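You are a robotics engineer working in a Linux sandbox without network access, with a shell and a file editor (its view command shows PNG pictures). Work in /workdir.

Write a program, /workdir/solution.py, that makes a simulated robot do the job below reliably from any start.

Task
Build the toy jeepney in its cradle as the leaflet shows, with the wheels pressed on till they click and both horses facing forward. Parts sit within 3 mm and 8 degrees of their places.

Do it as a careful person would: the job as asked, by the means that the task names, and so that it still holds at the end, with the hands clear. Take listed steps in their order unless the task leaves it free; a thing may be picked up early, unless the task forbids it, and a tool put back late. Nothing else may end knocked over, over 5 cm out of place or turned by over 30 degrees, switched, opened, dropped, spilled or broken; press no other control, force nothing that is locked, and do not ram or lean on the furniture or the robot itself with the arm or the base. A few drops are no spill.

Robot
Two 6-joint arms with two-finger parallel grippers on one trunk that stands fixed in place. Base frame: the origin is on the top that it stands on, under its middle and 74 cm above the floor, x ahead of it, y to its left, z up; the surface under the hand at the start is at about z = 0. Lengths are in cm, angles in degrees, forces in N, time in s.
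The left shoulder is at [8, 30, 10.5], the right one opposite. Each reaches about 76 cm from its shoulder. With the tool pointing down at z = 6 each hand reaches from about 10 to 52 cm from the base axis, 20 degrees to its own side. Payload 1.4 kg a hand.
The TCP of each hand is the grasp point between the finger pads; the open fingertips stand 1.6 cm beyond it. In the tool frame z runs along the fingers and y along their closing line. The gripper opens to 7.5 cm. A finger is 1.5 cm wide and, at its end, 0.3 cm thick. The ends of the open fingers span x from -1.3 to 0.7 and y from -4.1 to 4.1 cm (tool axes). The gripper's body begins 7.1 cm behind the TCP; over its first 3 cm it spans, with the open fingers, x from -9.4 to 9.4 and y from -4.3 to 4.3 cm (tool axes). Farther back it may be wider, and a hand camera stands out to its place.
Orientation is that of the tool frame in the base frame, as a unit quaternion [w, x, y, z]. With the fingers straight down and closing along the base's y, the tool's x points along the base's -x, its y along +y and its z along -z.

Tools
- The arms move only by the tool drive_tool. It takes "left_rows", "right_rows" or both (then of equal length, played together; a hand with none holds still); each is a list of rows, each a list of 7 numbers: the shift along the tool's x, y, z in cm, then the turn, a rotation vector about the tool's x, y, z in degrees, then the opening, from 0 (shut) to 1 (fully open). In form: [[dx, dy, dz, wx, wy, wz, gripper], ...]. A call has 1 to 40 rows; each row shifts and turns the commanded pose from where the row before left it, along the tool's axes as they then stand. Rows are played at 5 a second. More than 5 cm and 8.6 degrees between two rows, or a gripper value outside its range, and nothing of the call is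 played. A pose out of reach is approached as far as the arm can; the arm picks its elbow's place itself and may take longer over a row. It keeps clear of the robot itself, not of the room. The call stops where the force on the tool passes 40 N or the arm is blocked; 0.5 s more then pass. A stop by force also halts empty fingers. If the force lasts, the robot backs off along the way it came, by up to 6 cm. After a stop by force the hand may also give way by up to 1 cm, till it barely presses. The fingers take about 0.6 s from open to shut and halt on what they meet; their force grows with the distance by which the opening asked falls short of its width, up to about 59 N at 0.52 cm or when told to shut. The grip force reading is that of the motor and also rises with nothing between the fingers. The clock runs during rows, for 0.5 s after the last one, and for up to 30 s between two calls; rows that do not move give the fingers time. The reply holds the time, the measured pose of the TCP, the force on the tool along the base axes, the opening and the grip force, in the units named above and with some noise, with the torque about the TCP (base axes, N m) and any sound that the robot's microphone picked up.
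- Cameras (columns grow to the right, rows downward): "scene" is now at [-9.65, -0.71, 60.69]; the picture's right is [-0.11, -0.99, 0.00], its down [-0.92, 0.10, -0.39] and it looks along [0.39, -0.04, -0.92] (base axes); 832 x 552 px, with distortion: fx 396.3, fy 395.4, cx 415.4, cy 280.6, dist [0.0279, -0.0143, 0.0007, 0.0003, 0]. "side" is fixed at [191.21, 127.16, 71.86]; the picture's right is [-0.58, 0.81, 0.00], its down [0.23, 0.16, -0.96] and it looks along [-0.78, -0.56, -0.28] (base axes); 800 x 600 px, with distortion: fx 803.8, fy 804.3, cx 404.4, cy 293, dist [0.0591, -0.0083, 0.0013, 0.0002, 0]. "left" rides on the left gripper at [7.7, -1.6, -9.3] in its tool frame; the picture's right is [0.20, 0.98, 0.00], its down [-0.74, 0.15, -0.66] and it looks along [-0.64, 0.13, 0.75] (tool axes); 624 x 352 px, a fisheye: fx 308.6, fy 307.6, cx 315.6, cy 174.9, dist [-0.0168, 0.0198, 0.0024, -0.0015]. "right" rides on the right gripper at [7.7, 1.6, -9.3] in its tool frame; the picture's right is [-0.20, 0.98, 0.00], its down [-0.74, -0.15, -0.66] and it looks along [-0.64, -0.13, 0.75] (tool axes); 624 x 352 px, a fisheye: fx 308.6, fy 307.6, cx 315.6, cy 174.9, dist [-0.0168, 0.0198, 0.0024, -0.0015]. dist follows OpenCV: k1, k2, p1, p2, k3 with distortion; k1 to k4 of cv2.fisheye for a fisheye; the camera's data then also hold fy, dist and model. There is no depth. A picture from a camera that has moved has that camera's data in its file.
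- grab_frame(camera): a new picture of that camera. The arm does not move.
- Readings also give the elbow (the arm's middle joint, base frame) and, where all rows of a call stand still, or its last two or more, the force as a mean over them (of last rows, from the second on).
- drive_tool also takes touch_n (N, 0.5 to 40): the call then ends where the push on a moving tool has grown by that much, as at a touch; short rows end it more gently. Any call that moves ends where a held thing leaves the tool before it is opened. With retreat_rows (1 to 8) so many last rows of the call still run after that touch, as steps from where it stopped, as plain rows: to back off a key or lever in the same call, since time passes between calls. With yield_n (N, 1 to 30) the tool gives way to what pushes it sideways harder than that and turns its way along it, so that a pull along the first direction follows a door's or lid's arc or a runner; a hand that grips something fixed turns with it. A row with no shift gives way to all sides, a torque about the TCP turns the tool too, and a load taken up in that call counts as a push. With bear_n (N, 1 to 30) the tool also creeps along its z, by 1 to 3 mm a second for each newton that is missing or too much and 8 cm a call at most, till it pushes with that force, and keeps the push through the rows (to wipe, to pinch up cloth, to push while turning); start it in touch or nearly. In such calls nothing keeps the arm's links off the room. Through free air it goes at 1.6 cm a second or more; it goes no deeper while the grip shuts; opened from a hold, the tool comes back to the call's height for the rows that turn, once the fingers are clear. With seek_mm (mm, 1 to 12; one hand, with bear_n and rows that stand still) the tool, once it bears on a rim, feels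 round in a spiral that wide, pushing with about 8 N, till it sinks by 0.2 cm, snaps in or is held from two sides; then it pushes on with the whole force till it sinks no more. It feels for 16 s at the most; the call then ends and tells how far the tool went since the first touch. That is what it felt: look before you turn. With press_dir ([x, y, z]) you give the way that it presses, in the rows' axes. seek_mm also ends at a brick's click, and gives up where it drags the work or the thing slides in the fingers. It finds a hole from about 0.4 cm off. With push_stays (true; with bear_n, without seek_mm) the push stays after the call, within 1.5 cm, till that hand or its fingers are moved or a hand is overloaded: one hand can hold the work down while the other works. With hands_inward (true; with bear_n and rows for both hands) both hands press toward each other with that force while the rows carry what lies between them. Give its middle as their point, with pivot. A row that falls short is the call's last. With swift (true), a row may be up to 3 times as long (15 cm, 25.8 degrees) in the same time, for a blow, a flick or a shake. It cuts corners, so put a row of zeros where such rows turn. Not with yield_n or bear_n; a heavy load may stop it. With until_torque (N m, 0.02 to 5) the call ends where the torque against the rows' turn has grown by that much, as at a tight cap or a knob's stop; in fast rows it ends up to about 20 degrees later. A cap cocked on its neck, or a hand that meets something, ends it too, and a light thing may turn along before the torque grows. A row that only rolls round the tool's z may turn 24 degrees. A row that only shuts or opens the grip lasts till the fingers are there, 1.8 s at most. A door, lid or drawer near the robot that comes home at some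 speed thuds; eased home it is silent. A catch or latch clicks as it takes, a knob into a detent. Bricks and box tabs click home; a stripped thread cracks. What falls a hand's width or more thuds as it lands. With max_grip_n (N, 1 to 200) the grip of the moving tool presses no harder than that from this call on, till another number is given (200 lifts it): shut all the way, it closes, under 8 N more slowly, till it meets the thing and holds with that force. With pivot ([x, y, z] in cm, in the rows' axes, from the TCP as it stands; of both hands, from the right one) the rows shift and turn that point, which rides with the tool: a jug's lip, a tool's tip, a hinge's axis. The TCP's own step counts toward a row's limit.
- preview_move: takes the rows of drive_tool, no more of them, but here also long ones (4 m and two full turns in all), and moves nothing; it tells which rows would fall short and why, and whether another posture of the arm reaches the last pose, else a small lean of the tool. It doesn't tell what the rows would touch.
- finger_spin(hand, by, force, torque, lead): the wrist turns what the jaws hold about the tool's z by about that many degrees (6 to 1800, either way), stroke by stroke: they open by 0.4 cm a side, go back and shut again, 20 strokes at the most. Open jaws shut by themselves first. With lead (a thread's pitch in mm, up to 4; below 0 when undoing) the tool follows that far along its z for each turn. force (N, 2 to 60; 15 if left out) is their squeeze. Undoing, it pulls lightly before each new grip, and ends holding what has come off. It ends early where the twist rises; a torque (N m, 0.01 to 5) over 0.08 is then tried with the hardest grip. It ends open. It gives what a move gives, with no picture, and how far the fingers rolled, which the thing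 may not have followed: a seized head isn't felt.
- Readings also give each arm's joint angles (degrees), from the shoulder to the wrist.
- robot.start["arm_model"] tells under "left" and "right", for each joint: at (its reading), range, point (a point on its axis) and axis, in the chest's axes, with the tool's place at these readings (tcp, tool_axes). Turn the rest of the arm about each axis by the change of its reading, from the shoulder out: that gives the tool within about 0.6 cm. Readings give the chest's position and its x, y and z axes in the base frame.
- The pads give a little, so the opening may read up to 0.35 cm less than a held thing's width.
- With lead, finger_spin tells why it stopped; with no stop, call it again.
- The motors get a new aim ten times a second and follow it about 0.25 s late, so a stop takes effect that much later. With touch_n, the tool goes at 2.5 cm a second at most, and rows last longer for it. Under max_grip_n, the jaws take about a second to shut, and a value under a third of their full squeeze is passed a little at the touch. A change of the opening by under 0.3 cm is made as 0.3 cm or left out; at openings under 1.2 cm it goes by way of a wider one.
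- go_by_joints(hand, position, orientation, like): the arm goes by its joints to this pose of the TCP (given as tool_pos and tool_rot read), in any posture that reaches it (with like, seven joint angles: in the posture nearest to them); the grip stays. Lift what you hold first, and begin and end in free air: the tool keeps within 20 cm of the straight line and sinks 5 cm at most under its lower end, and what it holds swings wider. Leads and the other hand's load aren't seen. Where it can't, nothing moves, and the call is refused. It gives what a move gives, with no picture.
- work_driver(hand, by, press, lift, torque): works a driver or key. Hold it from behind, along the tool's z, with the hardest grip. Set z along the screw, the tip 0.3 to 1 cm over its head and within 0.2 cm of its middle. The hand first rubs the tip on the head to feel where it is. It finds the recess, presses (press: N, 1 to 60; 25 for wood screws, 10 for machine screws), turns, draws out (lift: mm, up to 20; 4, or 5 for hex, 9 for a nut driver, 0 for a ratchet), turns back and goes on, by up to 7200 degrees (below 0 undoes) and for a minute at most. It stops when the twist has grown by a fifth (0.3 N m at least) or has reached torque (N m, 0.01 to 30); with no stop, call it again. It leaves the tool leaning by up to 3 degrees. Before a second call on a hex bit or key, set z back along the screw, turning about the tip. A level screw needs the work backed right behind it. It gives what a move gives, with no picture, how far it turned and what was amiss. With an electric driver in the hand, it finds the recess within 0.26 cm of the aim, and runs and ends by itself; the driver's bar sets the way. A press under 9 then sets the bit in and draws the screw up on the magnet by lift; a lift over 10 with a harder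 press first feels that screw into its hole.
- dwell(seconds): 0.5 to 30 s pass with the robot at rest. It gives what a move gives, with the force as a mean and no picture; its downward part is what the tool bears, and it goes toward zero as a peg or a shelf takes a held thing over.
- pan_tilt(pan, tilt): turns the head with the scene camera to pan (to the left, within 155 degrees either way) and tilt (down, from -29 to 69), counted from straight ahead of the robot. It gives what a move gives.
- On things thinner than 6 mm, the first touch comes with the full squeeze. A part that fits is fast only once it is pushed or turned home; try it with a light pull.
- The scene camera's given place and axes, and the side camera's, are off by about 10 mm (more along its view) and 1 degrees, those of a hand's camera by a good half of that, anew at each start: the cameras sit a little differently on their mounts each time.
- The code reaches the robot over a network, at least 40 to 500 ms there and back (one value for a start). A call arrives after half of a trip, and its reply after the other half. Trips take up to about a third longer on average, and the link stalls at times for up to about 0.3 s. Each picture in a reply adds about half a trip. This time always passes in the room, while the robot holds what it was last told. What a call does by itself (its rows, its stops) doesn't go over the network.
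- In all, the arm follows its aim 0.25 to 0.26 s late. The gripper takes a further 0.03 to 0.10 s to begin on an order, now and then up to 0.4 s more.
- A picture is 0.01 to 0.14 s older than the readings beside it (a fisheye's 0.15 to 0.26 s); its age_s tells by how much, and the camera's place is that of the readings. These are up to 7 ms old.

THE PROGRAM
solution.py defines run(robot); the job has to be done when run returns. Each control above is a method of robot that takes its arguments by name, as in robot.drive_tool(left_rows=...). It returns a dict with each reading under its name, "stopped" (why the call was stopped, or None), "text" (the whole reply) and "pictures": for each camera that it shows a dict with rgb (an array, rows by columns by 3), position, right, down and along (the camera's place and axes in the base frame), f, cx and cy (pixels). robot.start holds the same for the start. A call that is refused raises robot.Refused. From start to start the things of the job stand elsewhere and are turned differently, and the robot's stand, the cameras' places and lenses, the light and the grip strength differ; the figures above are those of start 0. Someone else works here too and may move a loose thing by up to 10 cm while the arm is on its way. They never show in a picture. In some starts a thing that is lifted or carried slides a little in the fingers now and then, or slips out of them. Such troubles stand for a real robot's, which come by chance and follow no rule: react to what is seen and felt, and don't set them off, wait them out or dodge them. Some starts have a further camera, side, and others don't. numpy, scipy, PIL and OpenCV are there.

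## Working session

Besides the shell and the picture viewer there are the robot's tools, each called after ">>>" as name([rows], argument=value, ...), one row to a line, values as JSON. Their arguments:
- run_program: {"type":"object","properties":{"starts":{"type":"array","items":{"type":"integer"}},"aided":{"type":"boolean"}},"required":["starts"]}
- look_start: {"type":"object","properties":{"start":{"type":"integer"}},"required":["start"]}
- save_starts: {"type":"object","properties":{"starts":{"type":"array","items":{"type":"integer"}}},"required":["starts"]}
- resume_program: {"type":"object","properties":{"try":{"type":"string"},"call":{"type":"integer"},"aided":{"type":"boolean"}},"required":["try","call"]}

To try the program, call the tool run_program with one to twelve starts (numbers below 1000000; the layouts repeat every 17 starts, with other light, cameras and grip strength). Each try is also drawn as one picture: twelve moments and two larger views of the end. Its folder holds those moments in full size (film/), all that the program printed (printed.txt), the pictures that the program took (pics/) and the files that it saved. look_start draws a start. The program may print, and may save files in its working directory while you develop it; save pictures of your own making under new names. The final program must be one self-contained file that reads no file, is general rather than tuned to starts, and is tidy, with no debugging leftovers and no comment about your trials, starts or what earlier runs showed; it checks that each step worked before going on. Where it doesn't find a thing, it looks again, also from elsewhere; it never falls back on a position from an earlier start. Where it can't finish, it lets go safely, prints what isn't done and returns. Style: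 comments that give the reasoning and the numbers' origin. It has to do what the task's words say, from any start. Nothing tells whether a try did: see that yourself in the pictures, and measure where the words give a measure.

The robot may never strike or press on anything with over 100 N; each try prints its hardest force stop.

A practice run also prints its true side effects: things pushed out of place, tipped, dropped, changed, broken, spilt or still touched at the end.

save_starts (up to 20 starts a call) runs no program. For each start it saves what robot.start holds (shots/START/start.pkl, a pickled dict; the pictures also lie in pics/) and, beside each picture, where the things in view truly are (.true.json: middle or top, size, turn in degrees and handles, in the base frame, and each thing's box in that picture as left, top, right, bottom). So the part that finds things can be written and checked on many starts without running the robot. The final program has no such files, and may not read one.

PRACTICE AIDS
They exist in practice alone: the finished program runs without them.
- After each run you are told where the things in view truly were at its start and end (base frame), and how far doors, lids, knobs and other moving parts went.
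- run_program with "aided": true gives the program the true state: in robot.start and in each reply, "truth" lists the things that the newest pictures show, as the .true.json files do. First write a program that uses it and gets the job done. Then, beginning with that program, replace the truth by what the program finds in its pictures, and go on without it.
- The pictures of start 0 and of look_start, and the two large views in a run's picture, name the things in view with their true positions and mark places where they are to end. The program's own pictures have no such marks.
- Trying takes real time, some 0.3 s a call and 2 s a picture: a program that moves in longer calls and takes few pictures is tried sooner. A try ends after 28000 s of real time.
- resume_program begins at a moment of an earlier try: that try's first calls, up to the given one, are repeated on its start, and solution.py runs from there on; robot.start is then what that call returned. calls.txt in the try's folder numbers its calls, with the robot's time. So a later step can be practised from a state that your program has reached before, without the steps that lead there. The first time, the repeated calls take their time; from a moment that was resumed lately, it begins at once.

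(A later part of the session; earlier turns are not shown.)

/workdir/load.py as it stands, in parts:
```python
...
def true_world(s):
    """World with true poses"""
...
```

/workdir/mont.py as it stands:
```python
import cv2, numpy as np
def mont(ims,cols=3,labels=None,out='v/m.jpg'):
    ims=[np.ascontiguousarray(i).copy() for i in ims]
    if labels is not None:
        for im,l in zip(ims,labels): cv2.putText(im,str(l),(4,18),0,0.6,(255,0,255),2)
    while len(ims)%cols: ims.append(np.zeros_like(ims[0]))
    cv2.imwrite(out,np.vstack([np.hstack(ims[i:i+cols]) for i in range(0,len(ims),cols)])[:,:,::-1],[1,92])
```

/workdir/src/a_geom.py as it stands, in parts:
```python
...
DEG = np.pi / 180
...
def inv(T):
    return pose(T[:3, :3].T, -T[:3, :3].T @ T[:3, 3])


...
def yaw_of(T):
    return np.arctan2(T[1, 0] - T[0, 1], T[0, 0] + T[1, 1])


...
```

```bash
cd /workdir && cat fake.py && sed -n '/def true_world/,/^def /p' load.py
```

```text
# rendering fake robot, for logic bugs only
from devrun import *
import devrun
RGB={TABLE:(182,200,184),BLACK:(30,30,32),CHROME:(170,172,176),WOOD:(200,160,105),RED:(190,40,40),YELLOW:(225,190,50),BLUE:(45,75,170),GREEN:(40,130,70),ANY:(120,120,120),FINGER:(40,40,42),PAPER:(225,215,195),LIGHT:(200,200,200),CREAM:(225,190,50),DECAL:(215,110,45),GLINT:(170,172,176),BARE:(182,200,184)}
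RGB=np.array([RGB[k] for k in range(16)],float)
BACK={v:k for k,v in NAMES.items()}
FORCE=os.environ.get('FORCE','').split()
class Sim:
    class Refused(Exception): pass
    def __init__(s,k,seed=0,slip=0,move=0):
        s.start=pickle.load(open(f'/workdir/shots/{k}/start.pkl','rb')); s.W=W=true_world(k); s.rng=g=np.random.default_rng(seed+100*k); s.slip,s.move=slip,move
        s.cmd={h:quaternion_pose(s.start,h) for h in W.hands}; s.read=dict(s.cmd); s.t=0; s.events=[]; s.F={h:np.zeros(3) for h in W.hands}; s.snapped=set(); s.heard=''
        for h,H in W.hands.items():
            H.errors[:18]=g.normal(size=18)*np.sqrt(np.diag(W.belief.cov)[H.slot][:18])*.7; H.q=H.links.inverse(s.cmd[h])[0][0]; H.width=7.5
            H.camera.local=H.camera.local@twist(g.normal(size=6)*spread(.3,.4))
        x,y=np.meshgrid(np.arange(624.),np.arange(352.)); s.px=np.stack([x,y],-1).reshape(-1,2); s.rays={h:H.lens.rays(s.px) for h,H in W.hands.items()}
        by=lambda k:[t for t in W.things if t.kind==k]; C=by('chassis')[0]; s.C=C; s.seats=[]
        for sd in SIDES:
            s.seats+=[('wheel',C,flat(x,sd*5.05,(1-sd)*np.pi/2,3),np.array([0,sd,0])) for x in AXLES_X]+[('bench',C,shift(5.7,sd*1.95,DECK),UP),('panel',C,shift(4.2,sd*3.54,DECK),UP),('horse',by('bonnet')[0],shift(-1.79,sd*1.6,3.31),UP)]
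            b=by('left board' if sd>0 else 'right board')[0]; s.seats+=[(k,b,T,UP) for k,T,_ in board_slots(sd)]+[('horse',b,T@flat(0,0,np.pi/2*(k!='panel')),UP) for k,T,_ in board_slots(sd) if k in('windscreen','sign','panel')]
        s.seats+=[('windscreen',C,shift(-4.41,0,DECK),UP),('bonnet',C,shift(-8.76,0,DECK),UP),('roof',C,shift(3.3,0,10.41),UP),('sign',by('roof')[0],shift(-7.08,0,1.16),UP)]
    def ev(s,*a): m=' '.join(map(str,a)); s.events.append(f'{s.t:.0f}:'+m); log('   SIM',m)
    def held(s,H): return next((t for t in s.W.things if t.holder is H),None)
    def near_seat(s,p,P):
        for k,h,L,way in s.seats:
            if k!=p.kind: continue
            S=h.pose@L; w=h.pose[:3,:3]@way; d=(P-S)[:3,3]; gap=d@w; lat=np.linalg.norm(d-gap*w)
            if k=='panel' and lat<1: lat=abs(d@S[:3,1]); gap-=7.4*abs(P[2,0])*(abs(P[2,0])<.2)
            if lat<.8 and -1.5<gap<(1.05 if way[2]==0 else .8): return h,L,w,gap,lat
    def drop(s,p,why):
        P=p.pose; m=apply(P,p.shape.centre); p.holder=None; g=s.rng
        for r in range(200):
            RS=[(0,0,0)]+TUMBLED.get(p.kind,[]); turn=RS[g.integers(len(RS)) if why!='forced' else int(FORCE[1])]; T=flat(*(m[:2]+g.normal(size=2)*(1+r/10)),g.uniform(0,7))@resting(p.kind,turn); sk=apply(T,p.shape.skin)
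            if gaps(sk,np.zeros(len(sk)),s.W.bodies([p])).min()>.2: break
        p.local=T; s.ev(why,p.kind,turn)
    def row(s,h,r):
        H=s.W.hands[h]; s.cmd[h]=T=s.cmd[h]@twist(np.r_[r[:3],np.array(r[3:6])*DEG]); p=s.held(H); s.F[h]=np.zeros(3)
        if np.abs(r[:6]).max()>1e-4: s.lag=twist(s.rng.normal(size=6)*spread(.03,.1))
        T=T@s.lag; (q,),(room,)=H.links.inverse(T)
        if room<-.1 and s.t>getattr(s,'lim',-9)+8: s.lim=s.t; s.ev('LIMIT',f'{room:.2f}')
        if p:
            if getattr(p,'touch',None):
                T0,w,axle,fl=p.touch; push=-(apply(T,PAD)-apply(T0,PAD))@w
                if push>0:
                    s.F[h]=w*push*(4 if axle else 25)
                    if axle and fl==.1 and push*4>14 and p not in s.snapped: s.snapped.add(p); s.heard='heard: snap'; T0=shift(-.1*w)@T0; p.touch=(T0,w,axle,0)
                    T=T0; (q,),_=H.links.inverse(T)
                else: p.touch=None
            ns=None if getattr(p,'touch',None) else s.near_seat(p,H.pose_at(q)@p.local)
            if ns:
                hh,L,w,gap,lat=ns; axle=abs(w[2])<.5; floor=(1.0 if axle else .75) if lat>(.25 if axle else .2) and not getattr(p,'inside',0) else (.1 if axle and p not in s.snapped else 0)
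                p.inside=floor<.5
                if gap<floor:
                    push=(floor-gap); T=shift(push*w)@T; s.F[h]=w*push*(4 if axle else 25); (q,),_=H.links.inverse(T); p.touch=(T,w,axle,floor)
            elif not getattr(p,'touch',None): p.inside=0
        elif H.width<.3:
            tips=np.array([(x,y,1.6) for x in(-.68,.54) for y in(-.29,.29)]); X=H.pose_at(q)
            for t in s.W.things:
                if t.kind in FACES and t.holder is None:
                    tp=apply(X,tips); tp=tp[tp[:,2].argmin()]; d=t.shape.cast(apply(inv(t.pose),tp+10*UP),-t.pose[2:3,:3])[0][0]
                    if getattr(t,'under',None) is not None and tp[2]<t.under[2]: t.local=shift((tp-t.under)*(1,1,0))@t.local; t.under[:2]=tp[:2]
                    elif d<10: t.under=tp+(10-d)*UP
                    else: t.under=None
                    if t.under is not None: T=shift((t.under[2]-tp[2])*UP)@T; (q,),_=H.links.inverse(T)
        H.q=q; s.read[h]=T; want=r[6]*7.5
        if p and getattr(p,'board',None):
            b,L=p.board; X=p.pose@inv(L)
            if p.pose[2,3]>1.2: p.board=None
            elif np.linalg.norm((X-b.local)[:2,3])>.3: b.local=flat(*X[:2,3],yaw_of(X))
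        if p:
            if want>H.width+.1:
                P=p.pose; ns=s.near_seat(p,P)
                if ns and (ns[4]<.3 or p in s.snapped):
                    hh,L=ns[:2]; E=inv(hh.pose@L)@P; p.holder=hh; p.local=L if p.kind=='wheel' and E[1,1]>0 else L@flat(0,0,np.pi*(E[0,0]<0 if p.kind!='wheel' else 1))
                elif apply(P,p.shape.a)[:,2].min()<.4:
                    k=np.abs(P[2,:3]).argmax(); n=P[:3,k]*np.sign(P[2,k]); Rm=rot(np.cross(n,UP))@P[:3,:3]; p.holder=None; p.local=pose(Rm,(*P[:2,3],-(p.shape.a@Rm[2]).min()))
                else: s.drop(p,'LET FALL')
                H.width=want
            elif FORCE and p.kind==FORCE[0] and p.pose[2,3]>5 and not getattr(s,'forced',0): s.forced=1; s.drop(p,'forced'); H.width=0
            elif s.slip and s.rng.random()<s.slip and not getattr(p,'inside',0): s.drop(p,'slip'); H.width=0
        else:
            if want<H.width-.3:
                X=H.pose
                for t in s.W.things:
                    if t.kind in FACES and t.holder not in s.W.hands.values():
                        L=inv(t.pose)@X; d=[min(t.shape.cast(apply(L,PAD+o+(0,sd*H.width/2,0)),-sd*L[None,:3,1])[0][0] for o in np.array([(0,0,0),(.4,0,.4),(-.4,0,.4),(0,0,-.8),(-1,0,-.8)])) for sd in SIDES]
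                        if max(d)<H.width and H.width-sum(d)>want:
                            want=H.width-sum(d); Lc=shift(0,(d[1]-d[0])/2,0)@inv(L)
                            if t.kind!='wheel':
                                k=np.abs(Lc[1,:3]).argmax(); n=Lc[:3,k]*np.sign(Lc[1,k]); a=np.cross(n,[0,1,0]); a=unit(a)*np.arcsin(np.linalg.norm(a)); Lc=shift(PAD)@pose(rot(a))@shift(-PAD)@Lc; want=min((f[1] for f in FACES[t.kind]+EDGES.get(t.kind,[])),key=lambda w:abs(w-want))
                            t.board=(t.holder,t.local) if t.kind=='windscreen' and t.holder is not None and t.holder.kind.endswith('board') else None
                            t.holder=H; t.local=Lc; t.inside=1; t.touch=None; break
            H.width=want
        p=s.held(H); c,rad=arm_balls(H,q[None],H.width); near=[t for t in s.W.things if t is not p]
        if np.abs(r[:6]).max()>1e-3:
            if p: c=np.concatenate([c,apply(p.pose,p.shape.skin)[None]],1); rad=np.r_[rad,np.full(len(p.shape.skin),-.25)]
            for t in near:
                g=gaps(c[0],rad,[(t.shape,t.pose)]).min()
                if g<-.2 and s.t>getattr(t,'hit',-9)+8: t.hit=s.t; s.ev('HIT',t.kind,f'{g:.1f}')
        if s.move and s.rng.random()<s.move:
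            c=[t for t in s.W.things if t.holder is None and t.kind in FACES and np.linalg.norm(t.pose[:3,3]-H.pose[:3,3])>20]
            if c:
                t=c[s.rng.integers(len(c))]; T=shift(*s.rng.uniform(-7,7,2),0)@t.local@flat(0,0,s.rng.normal()*.3*(t.local[2,2]>.9)); sk=apply(T,t.shape.skin)
                if gaps(sk,np.zeros(len(sk)),s.W.bodies([t])).min()>1 and np.linalg.norm(T[:3,3]-H.links.foot)<55: t.local=T; s.ev('moved',t.kind)
    lag=np.eye(4)
    def truth(s): return [dict(name=BACK.get(t.kind,'parts board'),centre=[*(apply(t.pose,t.shape.centre) if t.kind!='chassis' else [*t.pose[:2,3],3.8])],yaw=yaw_of(t.pose)/DEG) for t in s.W.things]
    def drive_tool(s,**a):
        s.heard=''; s.stop=None
        for h in s.cmd:
            for r in a.get(h+'_rows',[]):
                assert np.linalg.norm(r[:3])<=5 and np.linalg.norm(r[3:6])<=8.6; p=s.held(s.W.hands[h]); s.row(h,r); s.t+=.2
                if p and p.holder is None and s.W.hands[h].width==0: s.stop='left the tool'; s.cmd[h]=s.read[h]; break
        s.t+=.7; o={'stopped':s.stop,'clock':s.t,'text':s.heard}
        for h,T in s.read.items(): o.update({h+'_tool_pos':T[:3,3],h+'_tool_rot':np.roll(Rotation.from_matrix(T[:3,:3]).as_quat(),1),h+'_width':round(s.W.hands[h].width,2),h+'_ft_force':s.F[h]})
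        return o
    def grab_frame(s,camera):
        if camera=='scene': s.t+=.5; return {'text':'taken','truth':s.truth()}
        H=s.W.hands[camera]; rays=s.rays[camera]; sc=s.W.scene(H); out=[]; Rm=H.camera.pose[:3,:3]
        for part in np.array_split(rays,8):
            d,who,col,n=cast(sc,part); sh=np.where(who<0,1,.68+.32*np.abs(n@Rm.T@unit(np.array([.35,.2,.9])))); out.append(RGB[col]*sh[:,None])
        im=cv2.GaussianBlur(np.vstack(out).reshape(352,624,3),(0,0),.8)+s.rng.normal(size=(352,624,3))*2; s.t+=.5
        return {'text':'taken','truth':s.truth(),'pictures':{camera:dict(s.start['pictures'][camera],rgb=im.clip(0,255).astype(np.uint8))}}
    def report(s):
        bad=[k for k,h,L,w in s.seats if not h.kind.endswith('board') and not any(t.holder is h and t.kind==k and np.abs(t.local-L)[:3,3].max()<.1 and (k in LOOK_ALIKE_TURNED and k!='panel' and k!='windscreen' or np.abs(t.local-L).max()<.1) for t in s.W.things)]
        return 'OK' if not bad else 'MISSING '+','.join(bad)
if __name__=='__main__':
    o=dict(a.split('=') for a in sys.argv[1:] if '=' in a)
    for k in [int(a) for a in sys.argv[1:] if '=' not in a]:
        d=f'/tmp/fk/{k}'; os.system(f'rm -rf {d}; mkdir -p {d}'); os.chdir(d); S=Sim(k%17,k//17,float(o.get('slip',0)),float(o.get('move',0))); t0=time.time()
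        try: main(S,eval(o.get('steps','None')))
        except Exception: traceback.print_exc()
        import resource
        print(k,S.report(),f'{time.time()-t0:.0f}s robot {S.t:.0f}s rss {resource.getrusage(0).ru_maxrss//1024}MB',' | '.join(S.events)[:600],flush=True)
def true_world(s):
    """World with true poses"""
    import lay
    start=pickle.load(open(f'/workdir/shots/{s}/start.pkl','rb')); tr={}
    for t in lay.things(s): tr[NAMES.get(t['name']),tuple(t['centre'])]=t
    for f in glob.glob(f'/workdir/runs/00[467]_start{s}/log.pkl'):
        L=pickle.load(open(f,'rb'))
        for x in (L[1] if isinstance(L,tuple) else L):
            for t in x[-1].get('truth',[]): tr[NAMES.get(t['name']),tuple(t['centre'])]=t
    W=World(start); z=spread(.01,.01)
    for h,H in W.hands.items(): H.stand_at(np.radians([0,-20,90,80,0,0]),7.5)
    g=lambda k:[t for (kk,_),t in tr.items() if kk==k]
    t=g('chassis')[0]; C=flat(*t['centre'][:2],t['yaw']*DEG); W.add('chassis').put(None,C,z)
    for t in g('panel'):
        side=1 if apply(inv(C),t['centre'])[1]>0 else -1
        b=W.add('left board' if side>0 else 'right board'); b.put(None,flat(*t['centre'][:2],t['yaw']*DEG)@shift(4,-4*side,0),z)
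        for k,T,_ in board_slots(side)[:5 if side>0 else 4]: W.add(k).put(b,T,z)
    for t in g('leaflet')[:1]: W.add('leaflet').put(None,flat(*t['centre'][:2],(t['yaw']+90)*DEG),z)
    if not g('leaflet'): W.add('leaflet').put(None,C@shift(28,-2,0),z)
    for k in ('bench','bonnet','roof','sign'):
        for t in g(k): W.add(k).put(None,flat(*t['centre'][:2],t['yaw']*DEG,.8*(k=='sign' and s==5)),z)
    return W
_wi=World.__init__
def _wi2(s,start):
```

```bash
cd /workdir && cat devrun.py | cut -c1-260
```

```text
"""Development harness: logging, overlays, checkpoints."""
import load,pickle,time,os,traceback
from load import *
class Rec:
    def __init__(s,robot): s.r=robot; s.start=robot.start; s.Refused=robot.Refused; s.n=0; s.t0=time.time(); s.limit=1e18; s.truth={}; s.clock=0; s.f=open('rec.pkl','wb'); s.note(robot.start); pickle.dump(('start',None,robot.start),s.f)
    def note(s,r):
        s.clock=r.get('clock',s.clock)
        if 'truth' in r: s.truth=r['truth']
    def __getattr__(s,k):
        if k.startswith('__'): raise AttributeError(k)
        def call(**a):
            if time.time()>s.limit or os.path.exists('/workdir/STOP'): raise TimeUp
            r=getattr(s.r,k)(**a); s.n+=1; s.note(r); pickle.dump((k,a,r),s.f); s.f.flush(); return r
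        return call
LOG=None; R=None
def log(*a): print(*a,file=LOG,flush=True)
def f(v,n=2): return ' '.join(f'{x:.{n}f}' for x in np.ravel(v))
def fT(T): d=untwist(T); return f(d[:3])+' | '+f(d[3:]/DEG,1)
TRK=[]; AT={}; STOP_IF_LOST=False
def vs_truth(B,things):
    """believed minus true middle, in the chassis frame"""
    ch=[t for t in R.truth if 'chassis' in t['name']]
    if ch: R.ch=ch[0]
    if not things or 'ch' not in R.__dict__: return ''
    C=flat(*R.ch['centre'][:2],R.ch['yaw']*DEG); th=things[0]; c=[t for t in R.truth if NAMES.get(t['name'])==th.kind]
    if not c or not th.known: return ''
    p=apply(inv(B.chassis.pose)@th.pose,th.shape.centre)-(B.chassis.shape.centre[0],0,0); t=min(c,key=lambda t:np.linalg.norm(apply(inv(C),t['centre'])-p))
    return '|| true '+f(apply(inv(C),t['centre']),1)+f" yaw {t['yaw']-R.ch['yaw']:.0f} err "+f(p-apply(inv(C),t['centre']))+('' if R.ch['centre'][2]==3.8 else f" CHASSIS z {R.ch['centre'][2]}")
def hook(what,*a):
    t=f'{R.n:4d} {R.clock:6.1f} {(time.time()-R.t0)/60:5.1f}m'
    if what=='play':
        arm,rows,o=a; r=arm.reply; n=arm.name; extra=[l for l in r['text'].split('\n') if not l.startswith(('left','right','clock','chest','head','truth'))]
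        log(t,n[0],f'rows {len(rows)}',{k:v for k,v in o.items() if k!='press_dir'} or '','lag',fT(inv(arm.reading)@arm.command),'F',f(r[n+'_ft_force'],0),'w',arm.width,r['stopped'] or '',' '.join(extra)[:300])
    elif what=='track':
        W,shot,th,m,found=a
        if m.length: TRK.append(f"{getattr(th,'kind','hand')}{'' if found else '!'} {m.score:.2f}/{m.surprise:.1f}/{m.length:.0f}")
    elif what=='look':
        B,shot,things,found=a; log(t,'  look',', '.join(TRK),vs_truth(B,things)); TRK.clear()
        pickle.dump((shot.view.image.clip(0,255).astype(np.uint8),shot.hand.lens,[(sh.solids,T) for sh,T in B.world.scene(shot.hand)]),open(f'o{R.n:04d}.pkl','wb'))
    elif what=='fit':
        W,shot,th,m,place=a; log(t,'  fit',th.kind,f(m.lying[:2,3],0),f'{yaw_of(m.lying)/DEG:.0f} {m.score:.2f}/{m.evidence:.1f}')
    elif what=='horse':
        W,shots,place,(sc,T)=a; log(t,'  horse',len(shots),f(place,1),f'{sc:.2f}','' if T is None else f(apply(T,SHAPES['horse'].centre),1)+' up '+f(T[2,:3])+f' y {np.arctan2(T[1,1],T[0,1])/DEG:.0f}')
        if len(shots)>1:
            out=[]
            for s in shots: s.hand.stand_at(s.q,s.width); out.append((s.view.image.clip(0,255).astype(np.uint8),s.hand.lens,[(sh.solids,X) for sh,X in W.scene(s.hand)]))
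            pickle.dump((out,place),open(f'h{R.n:04d}.pkl','wb'))
    elif what=='move':
        B,m=a; TRK.clear(); log(t,'MOVE',m.part.kind,m.hand.name,f'cost {m.cost:.1f}','grip',fT(m.grip),'skew',f(rotvec(m.skew[:3,:3])/DEG,0),'to',getattr(m.seat and m.seat.holder,'kind','table'))
    elif what=='gripped':
        B,arm,m=a; log(t,'  gripped',arm.width,'of',m.width,'off',fT(inv(m.part.pose@m.grip@m.skew)@arm.hand.pose))
    elif what in('seated','hover','peck'):
        B,arm,seat=a; log(t,'  '+what,fT(inv(seat_pose(seat))@arm.load.pose),*(['aim',f(B.aside@seat_pose(seat)[:3,:3])] if what=='peck' else []),'in hand',fT(arm.load.local))
    elif what=='step':
        B,k=a; save(B,k)
        if k in AT: AT[k](B)
    elif what=='left':
        B,part,seat=a; log(t,'  LEFT',part.kind,fT(inv(seat_pose(seat))@part.pose))
    elif what=='SETBACK' and 'was not found' in a[0] and STOP_IF_LOST: log(t,'   SETBACK',a[0]); raise TimeUp
    else: log(t,'  ',what,*[x if isinstance(x,(str,int)) else f(x) for x in a if isinstance(x,(str,int,float,np.ndarray))])
def begin(robot):
    global LOG,R
    LOG=open('log.txt','w'); R=Rec(robot); TR['hook']=hook; return R
def save(B,name):
    for a in B.arms.values(): a.robot=None; a.reply={k:v for k,v in a.reply.items() if k not in('pictures','truth')}
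    pickle.dump((B,R.n),open(f'ck_{name}.pkl','wb')); log('CHECKPOINT',name,'call',R.n)
    for a in B.arms.values(): a.robot=R
def restore(path):
    B,R.n=pickle.load(open(path,'rb'))
    for a in B.arms.values(): a.robot=R
    return B
class TimeUp(BaseException): pass
def main(robot,order=None,minutes=1e9):
    R=begin(robot); R.limit=time.time()+60*minutes
    try:
        if order is None: load.run(R)
        else: B=Builder(R); B.survey(); steps=B.steps()
        for k in order or ():
            if callable(k): k(B); continue
            part,seat=steps[k]; save(B,k)
            try: B.mount(part)
            except Exception as e:
                log(traceback.format_exc()); print(k,part.kind,repr(e))
                if not isinstance(e,(Setback,Defeat)) or any(a.load for a in B.arms.values()): break
    except TimeUp: print('time up')
    except Exception: log(traceback.format_exc()); print(traceback.format_exc())
    log('END real',time.time()-R.t0,'cpu',time.process_time())
_route=Space.route
def _dbg(S,a,b,*x):
    r=_route(S,a,b,*x)
    if r is None:
        log('NOWAY',S.hand.name,a/DEG,b/DEG,'clear',S.clearance(np.array([a,b])),'room',S.hand.links.room(np.array([a,b]))/DEG,'\n exits',S.clearance(np.array(S.exits(a))),S.clearance(np.array(S.exits(b))),S.hand.pose_at(a)[:3,3],S.hand.pose_at(b)[:3,3])
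        c,rad=arm_balls(S.hand,np.array([a,b]),S.width,S.load)
        for sh,T in S.bodies:
            g=[gaps(x,rad,[(sh,T)]) for x in c]
            if min(map(min,g))<1: log('   near',[k for k,v in SHAPES.items() if v is sh],[f'{x.min():.2f} ball {x.argmin()}/{len(x)}' for x in g])
    return r
Space.route=_dbg
def verdict(tag):
    """true poses in the chassis frame"""
    R.grab_frame(camera='scene'); ch=[t for t in R.truth if 'chassis' in t['name']]
    if not ch: return log('VERDICT',tag,'no chassis')
    C=flat(*ch[0]['centre'][:2],ch[0]['yaw']*DEG)
    log('VERDICT',tag,'; '.join(f"{NAMES.get(t['name'],t['name'])} {f(apply(inv(C),t['centre']),1)} y{(t['yaw']-ch[0]['yaw']+180)%360-180:.0f}" for t in R.truth if NAMES.get(t['name']) in FACES))
def drop_horse(B,how):
    horse=B.stock[1][3] if how%2 else B.stock[-1][3]; B.built.discard(horse)
    move=Planner(B.world,horse).to_stop(); arm=B.use(move.hand); B.pick(move)
    if how%3:
        q,room=arm.hand.posture(shift((3+2*(how%3))*UP)@seat_pose(move.seat)@inv(horse.local)); arm.travel(q)
    else: arm.glide(shift(1.5*UP+2.5*B.chassis.pose[:3,1]*(1 if how%2 else -1))@arm.hand.pose)
    horse.fall(); arm.open_to(3); log('DROPPED'); verdict('dropped')
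    B.mount(horse); B.make_good(list(B.seats)[6:]); B.clear_hands(); verdict('again')
```

```bash
cd /workdir && export OMP_NUM_THREADS=1 OPENBLAS_NUM_THREADS=1 && cat > t137.py <<'E'
from load import *
for k in range(17):
    W=true_world(k); C=[t for t in W.things if t.kind=='chassis'][0].pose; o=[f'{k:2d} C {C[0,3]:.0f},{C[1,3]:.0f},{yaw_of(C)/DEG:.0f}']
    for t in W.things:
        if t.holder is None and t.kind!='chassis':
            T=inv(C)@t.pose; o.append(f'{t.kind[:2]} {T[0,3]:.0f},{T[1,3]:.0f}'+(f',{yaw_of(T)/DEG:.0f}' if t.kind.endswith(('board','leaflet')) else ''))
    print(' | '.join(o))
E
python t137.py; sed -n '/def board_slots/,/^$/p' src/b_kit.py; grep -n "board" src/b_kit.py | head
```

```text
 0 C 29,-1,-45 | le -8,19,-5 | ri 0,-21,3 | le 26,-6,1 | be 12,31 | be 5,37 | bo -23,38 | ro -10,-45 | si 2,8
 1 C 31,35,0 | le -8,14,5 | ri -3,-20,-3 | le 29,1,-2 | be -18,33 | be -8,39 | bo 7,45 | ro 13,-40 | si 6,-9
 2 C 43,13,-45 | le -5,21,1 | ri -4,-19,2 | le 28,-8,2 | be 11,9 | be 20,26 | bo 5,39 | ro 4,-39 | si -7,10
 3 C 47,17,-45 | le -0,15,-10 | ri -1,-23,0 | le 29,-8,-2 | be 15,32 | be 1,45 | bo -30,25 | ro 10,-39 | si -18,-1
 4 C 43,20,-45 | le -5,22,0 | ri 2,-19,18 | le 28,-4,2 | be 6,11 | be -2,35 | bo -20,38 | ro 1,-39 | si 7,-8
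 5 C 43,20,-45 | le -3,15,-3 | ri -7,-22,-1 | le 26,-1,1 | be -33,24 | be 2,34 | bo -2,49 | ro 0,-45 | si -8,-23
 6 C 36,13,-45 | le -4,16,15 | ri -10,-16,-12 | le 30,-8,0 | be 15,34 | be -12,39 | bo -28,25 | ro -5,-41 | si 17,12
 7 C 36,25,0 | le -4,25,5 | ri -10,-22,11 | le 28,-2,0 | be 6,13 | be 16,34 | bo -27,34 | ro 7,-46 | si 2,-9
 8 C 43,13,-45 | le 4,17,1 | ri -2,-19,-11 | le 28,-3,-1 | be 4,32 | be -6,43 | bo -22,35 | ro 11,-42 | si -4,-37
 9 C 43,20,-45 | le -5,19,0 | ri -1,-17,19 | le 30,-2,-2 | be -8,33 | be 7,9 | bo 9,38 | ro 9,-42 | si -6,-33
10 C 31,35,0 | le 3,18,-3 | ri 3,-21,-1 | le 28,-2,0 | be 7,32 | be 9,41 | bo -10,38 | ro -10,-40 | si 6,-8
11 C 40,17,-45 | le -0,19,1 | ri -5,-19,-16 | le 29,-1,1 | be -2,34 | be -8,48 | bo -22,45 | ro 10,-40 | si 13,-17
12 C 26,35,0 | le -0,13,-3 | ri 2,-18,6 | le 27,-5,1 | be -16,34 | be -5,41 | bo 2,29 | ro -11,-38 | si 4,-30
13 C 43,20,-45 | le -12,22,-5 | ri -5,-17,6 | le 28,-2,-5 | be 10,22 | be -0,44 | bo -9,35 | ro 9,-40 | si -15,-10
14 C 29,-1,-45 | le 1,23,3 | ri 1,-17,-6 | le 28,1,-3 | be -16,34 | be 19,46 | bo -9,46 | ro -12,-42 | si -23,-11
15 C 36,20,-45 | le 1,21,4 | ri 2,-21,3 | le 28,-0,-5 | be 8,38 | be -26,16 | bo -14,43 | ro 9,-39 | si -19,-1
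16 C 43,13,-45 | le -1,19,-5 | ri -12,-21,16 | le 29,-5,1 | be -8,33 | be 14,39 | bo -9,45 | ro 12,-39 | si 16,9
def board_slots(side):
    """Kind, place and half opening of the slots in the parts board on that side of the chassis."""
    def slot(kind, x, y, degrees, z, half):
        return kind, flat(x, side * y, degrees * DEG, z), half
    hub_out = 0 if side > 0 else 180
    return [slot("wheel", -8.5, -4.0, hub_out, 3.0, (1.76, 0.84)), slot("wheel", 0, -4.0, hub_out, 3.0, (1.76, 0.84)),
            slot("panel", -4.0, 4.0, 0, BOARD_TOP, (7.66, 0.49)),
            slot("horse", 9.55, 4.8, 90 * side, BOARD_TOP, (0.48, 1.04)),
            slot("windscreen" if side > 0 else "sign", 9.5, -3.0, 0, BOARD_TOP, (0.5, 3.2 if side > 0 else 2.74))]

31:def board_slots(side):
32:    """Kind, place and half opening of the slots in the parts board on that side of the chassis."""
42:def board_solids(side):
44:    for _, T, half in board_slots(side):
98:    "chassis": chassis_solids(), "left board": board_solids(1), "right board": board_solids(-1),
```

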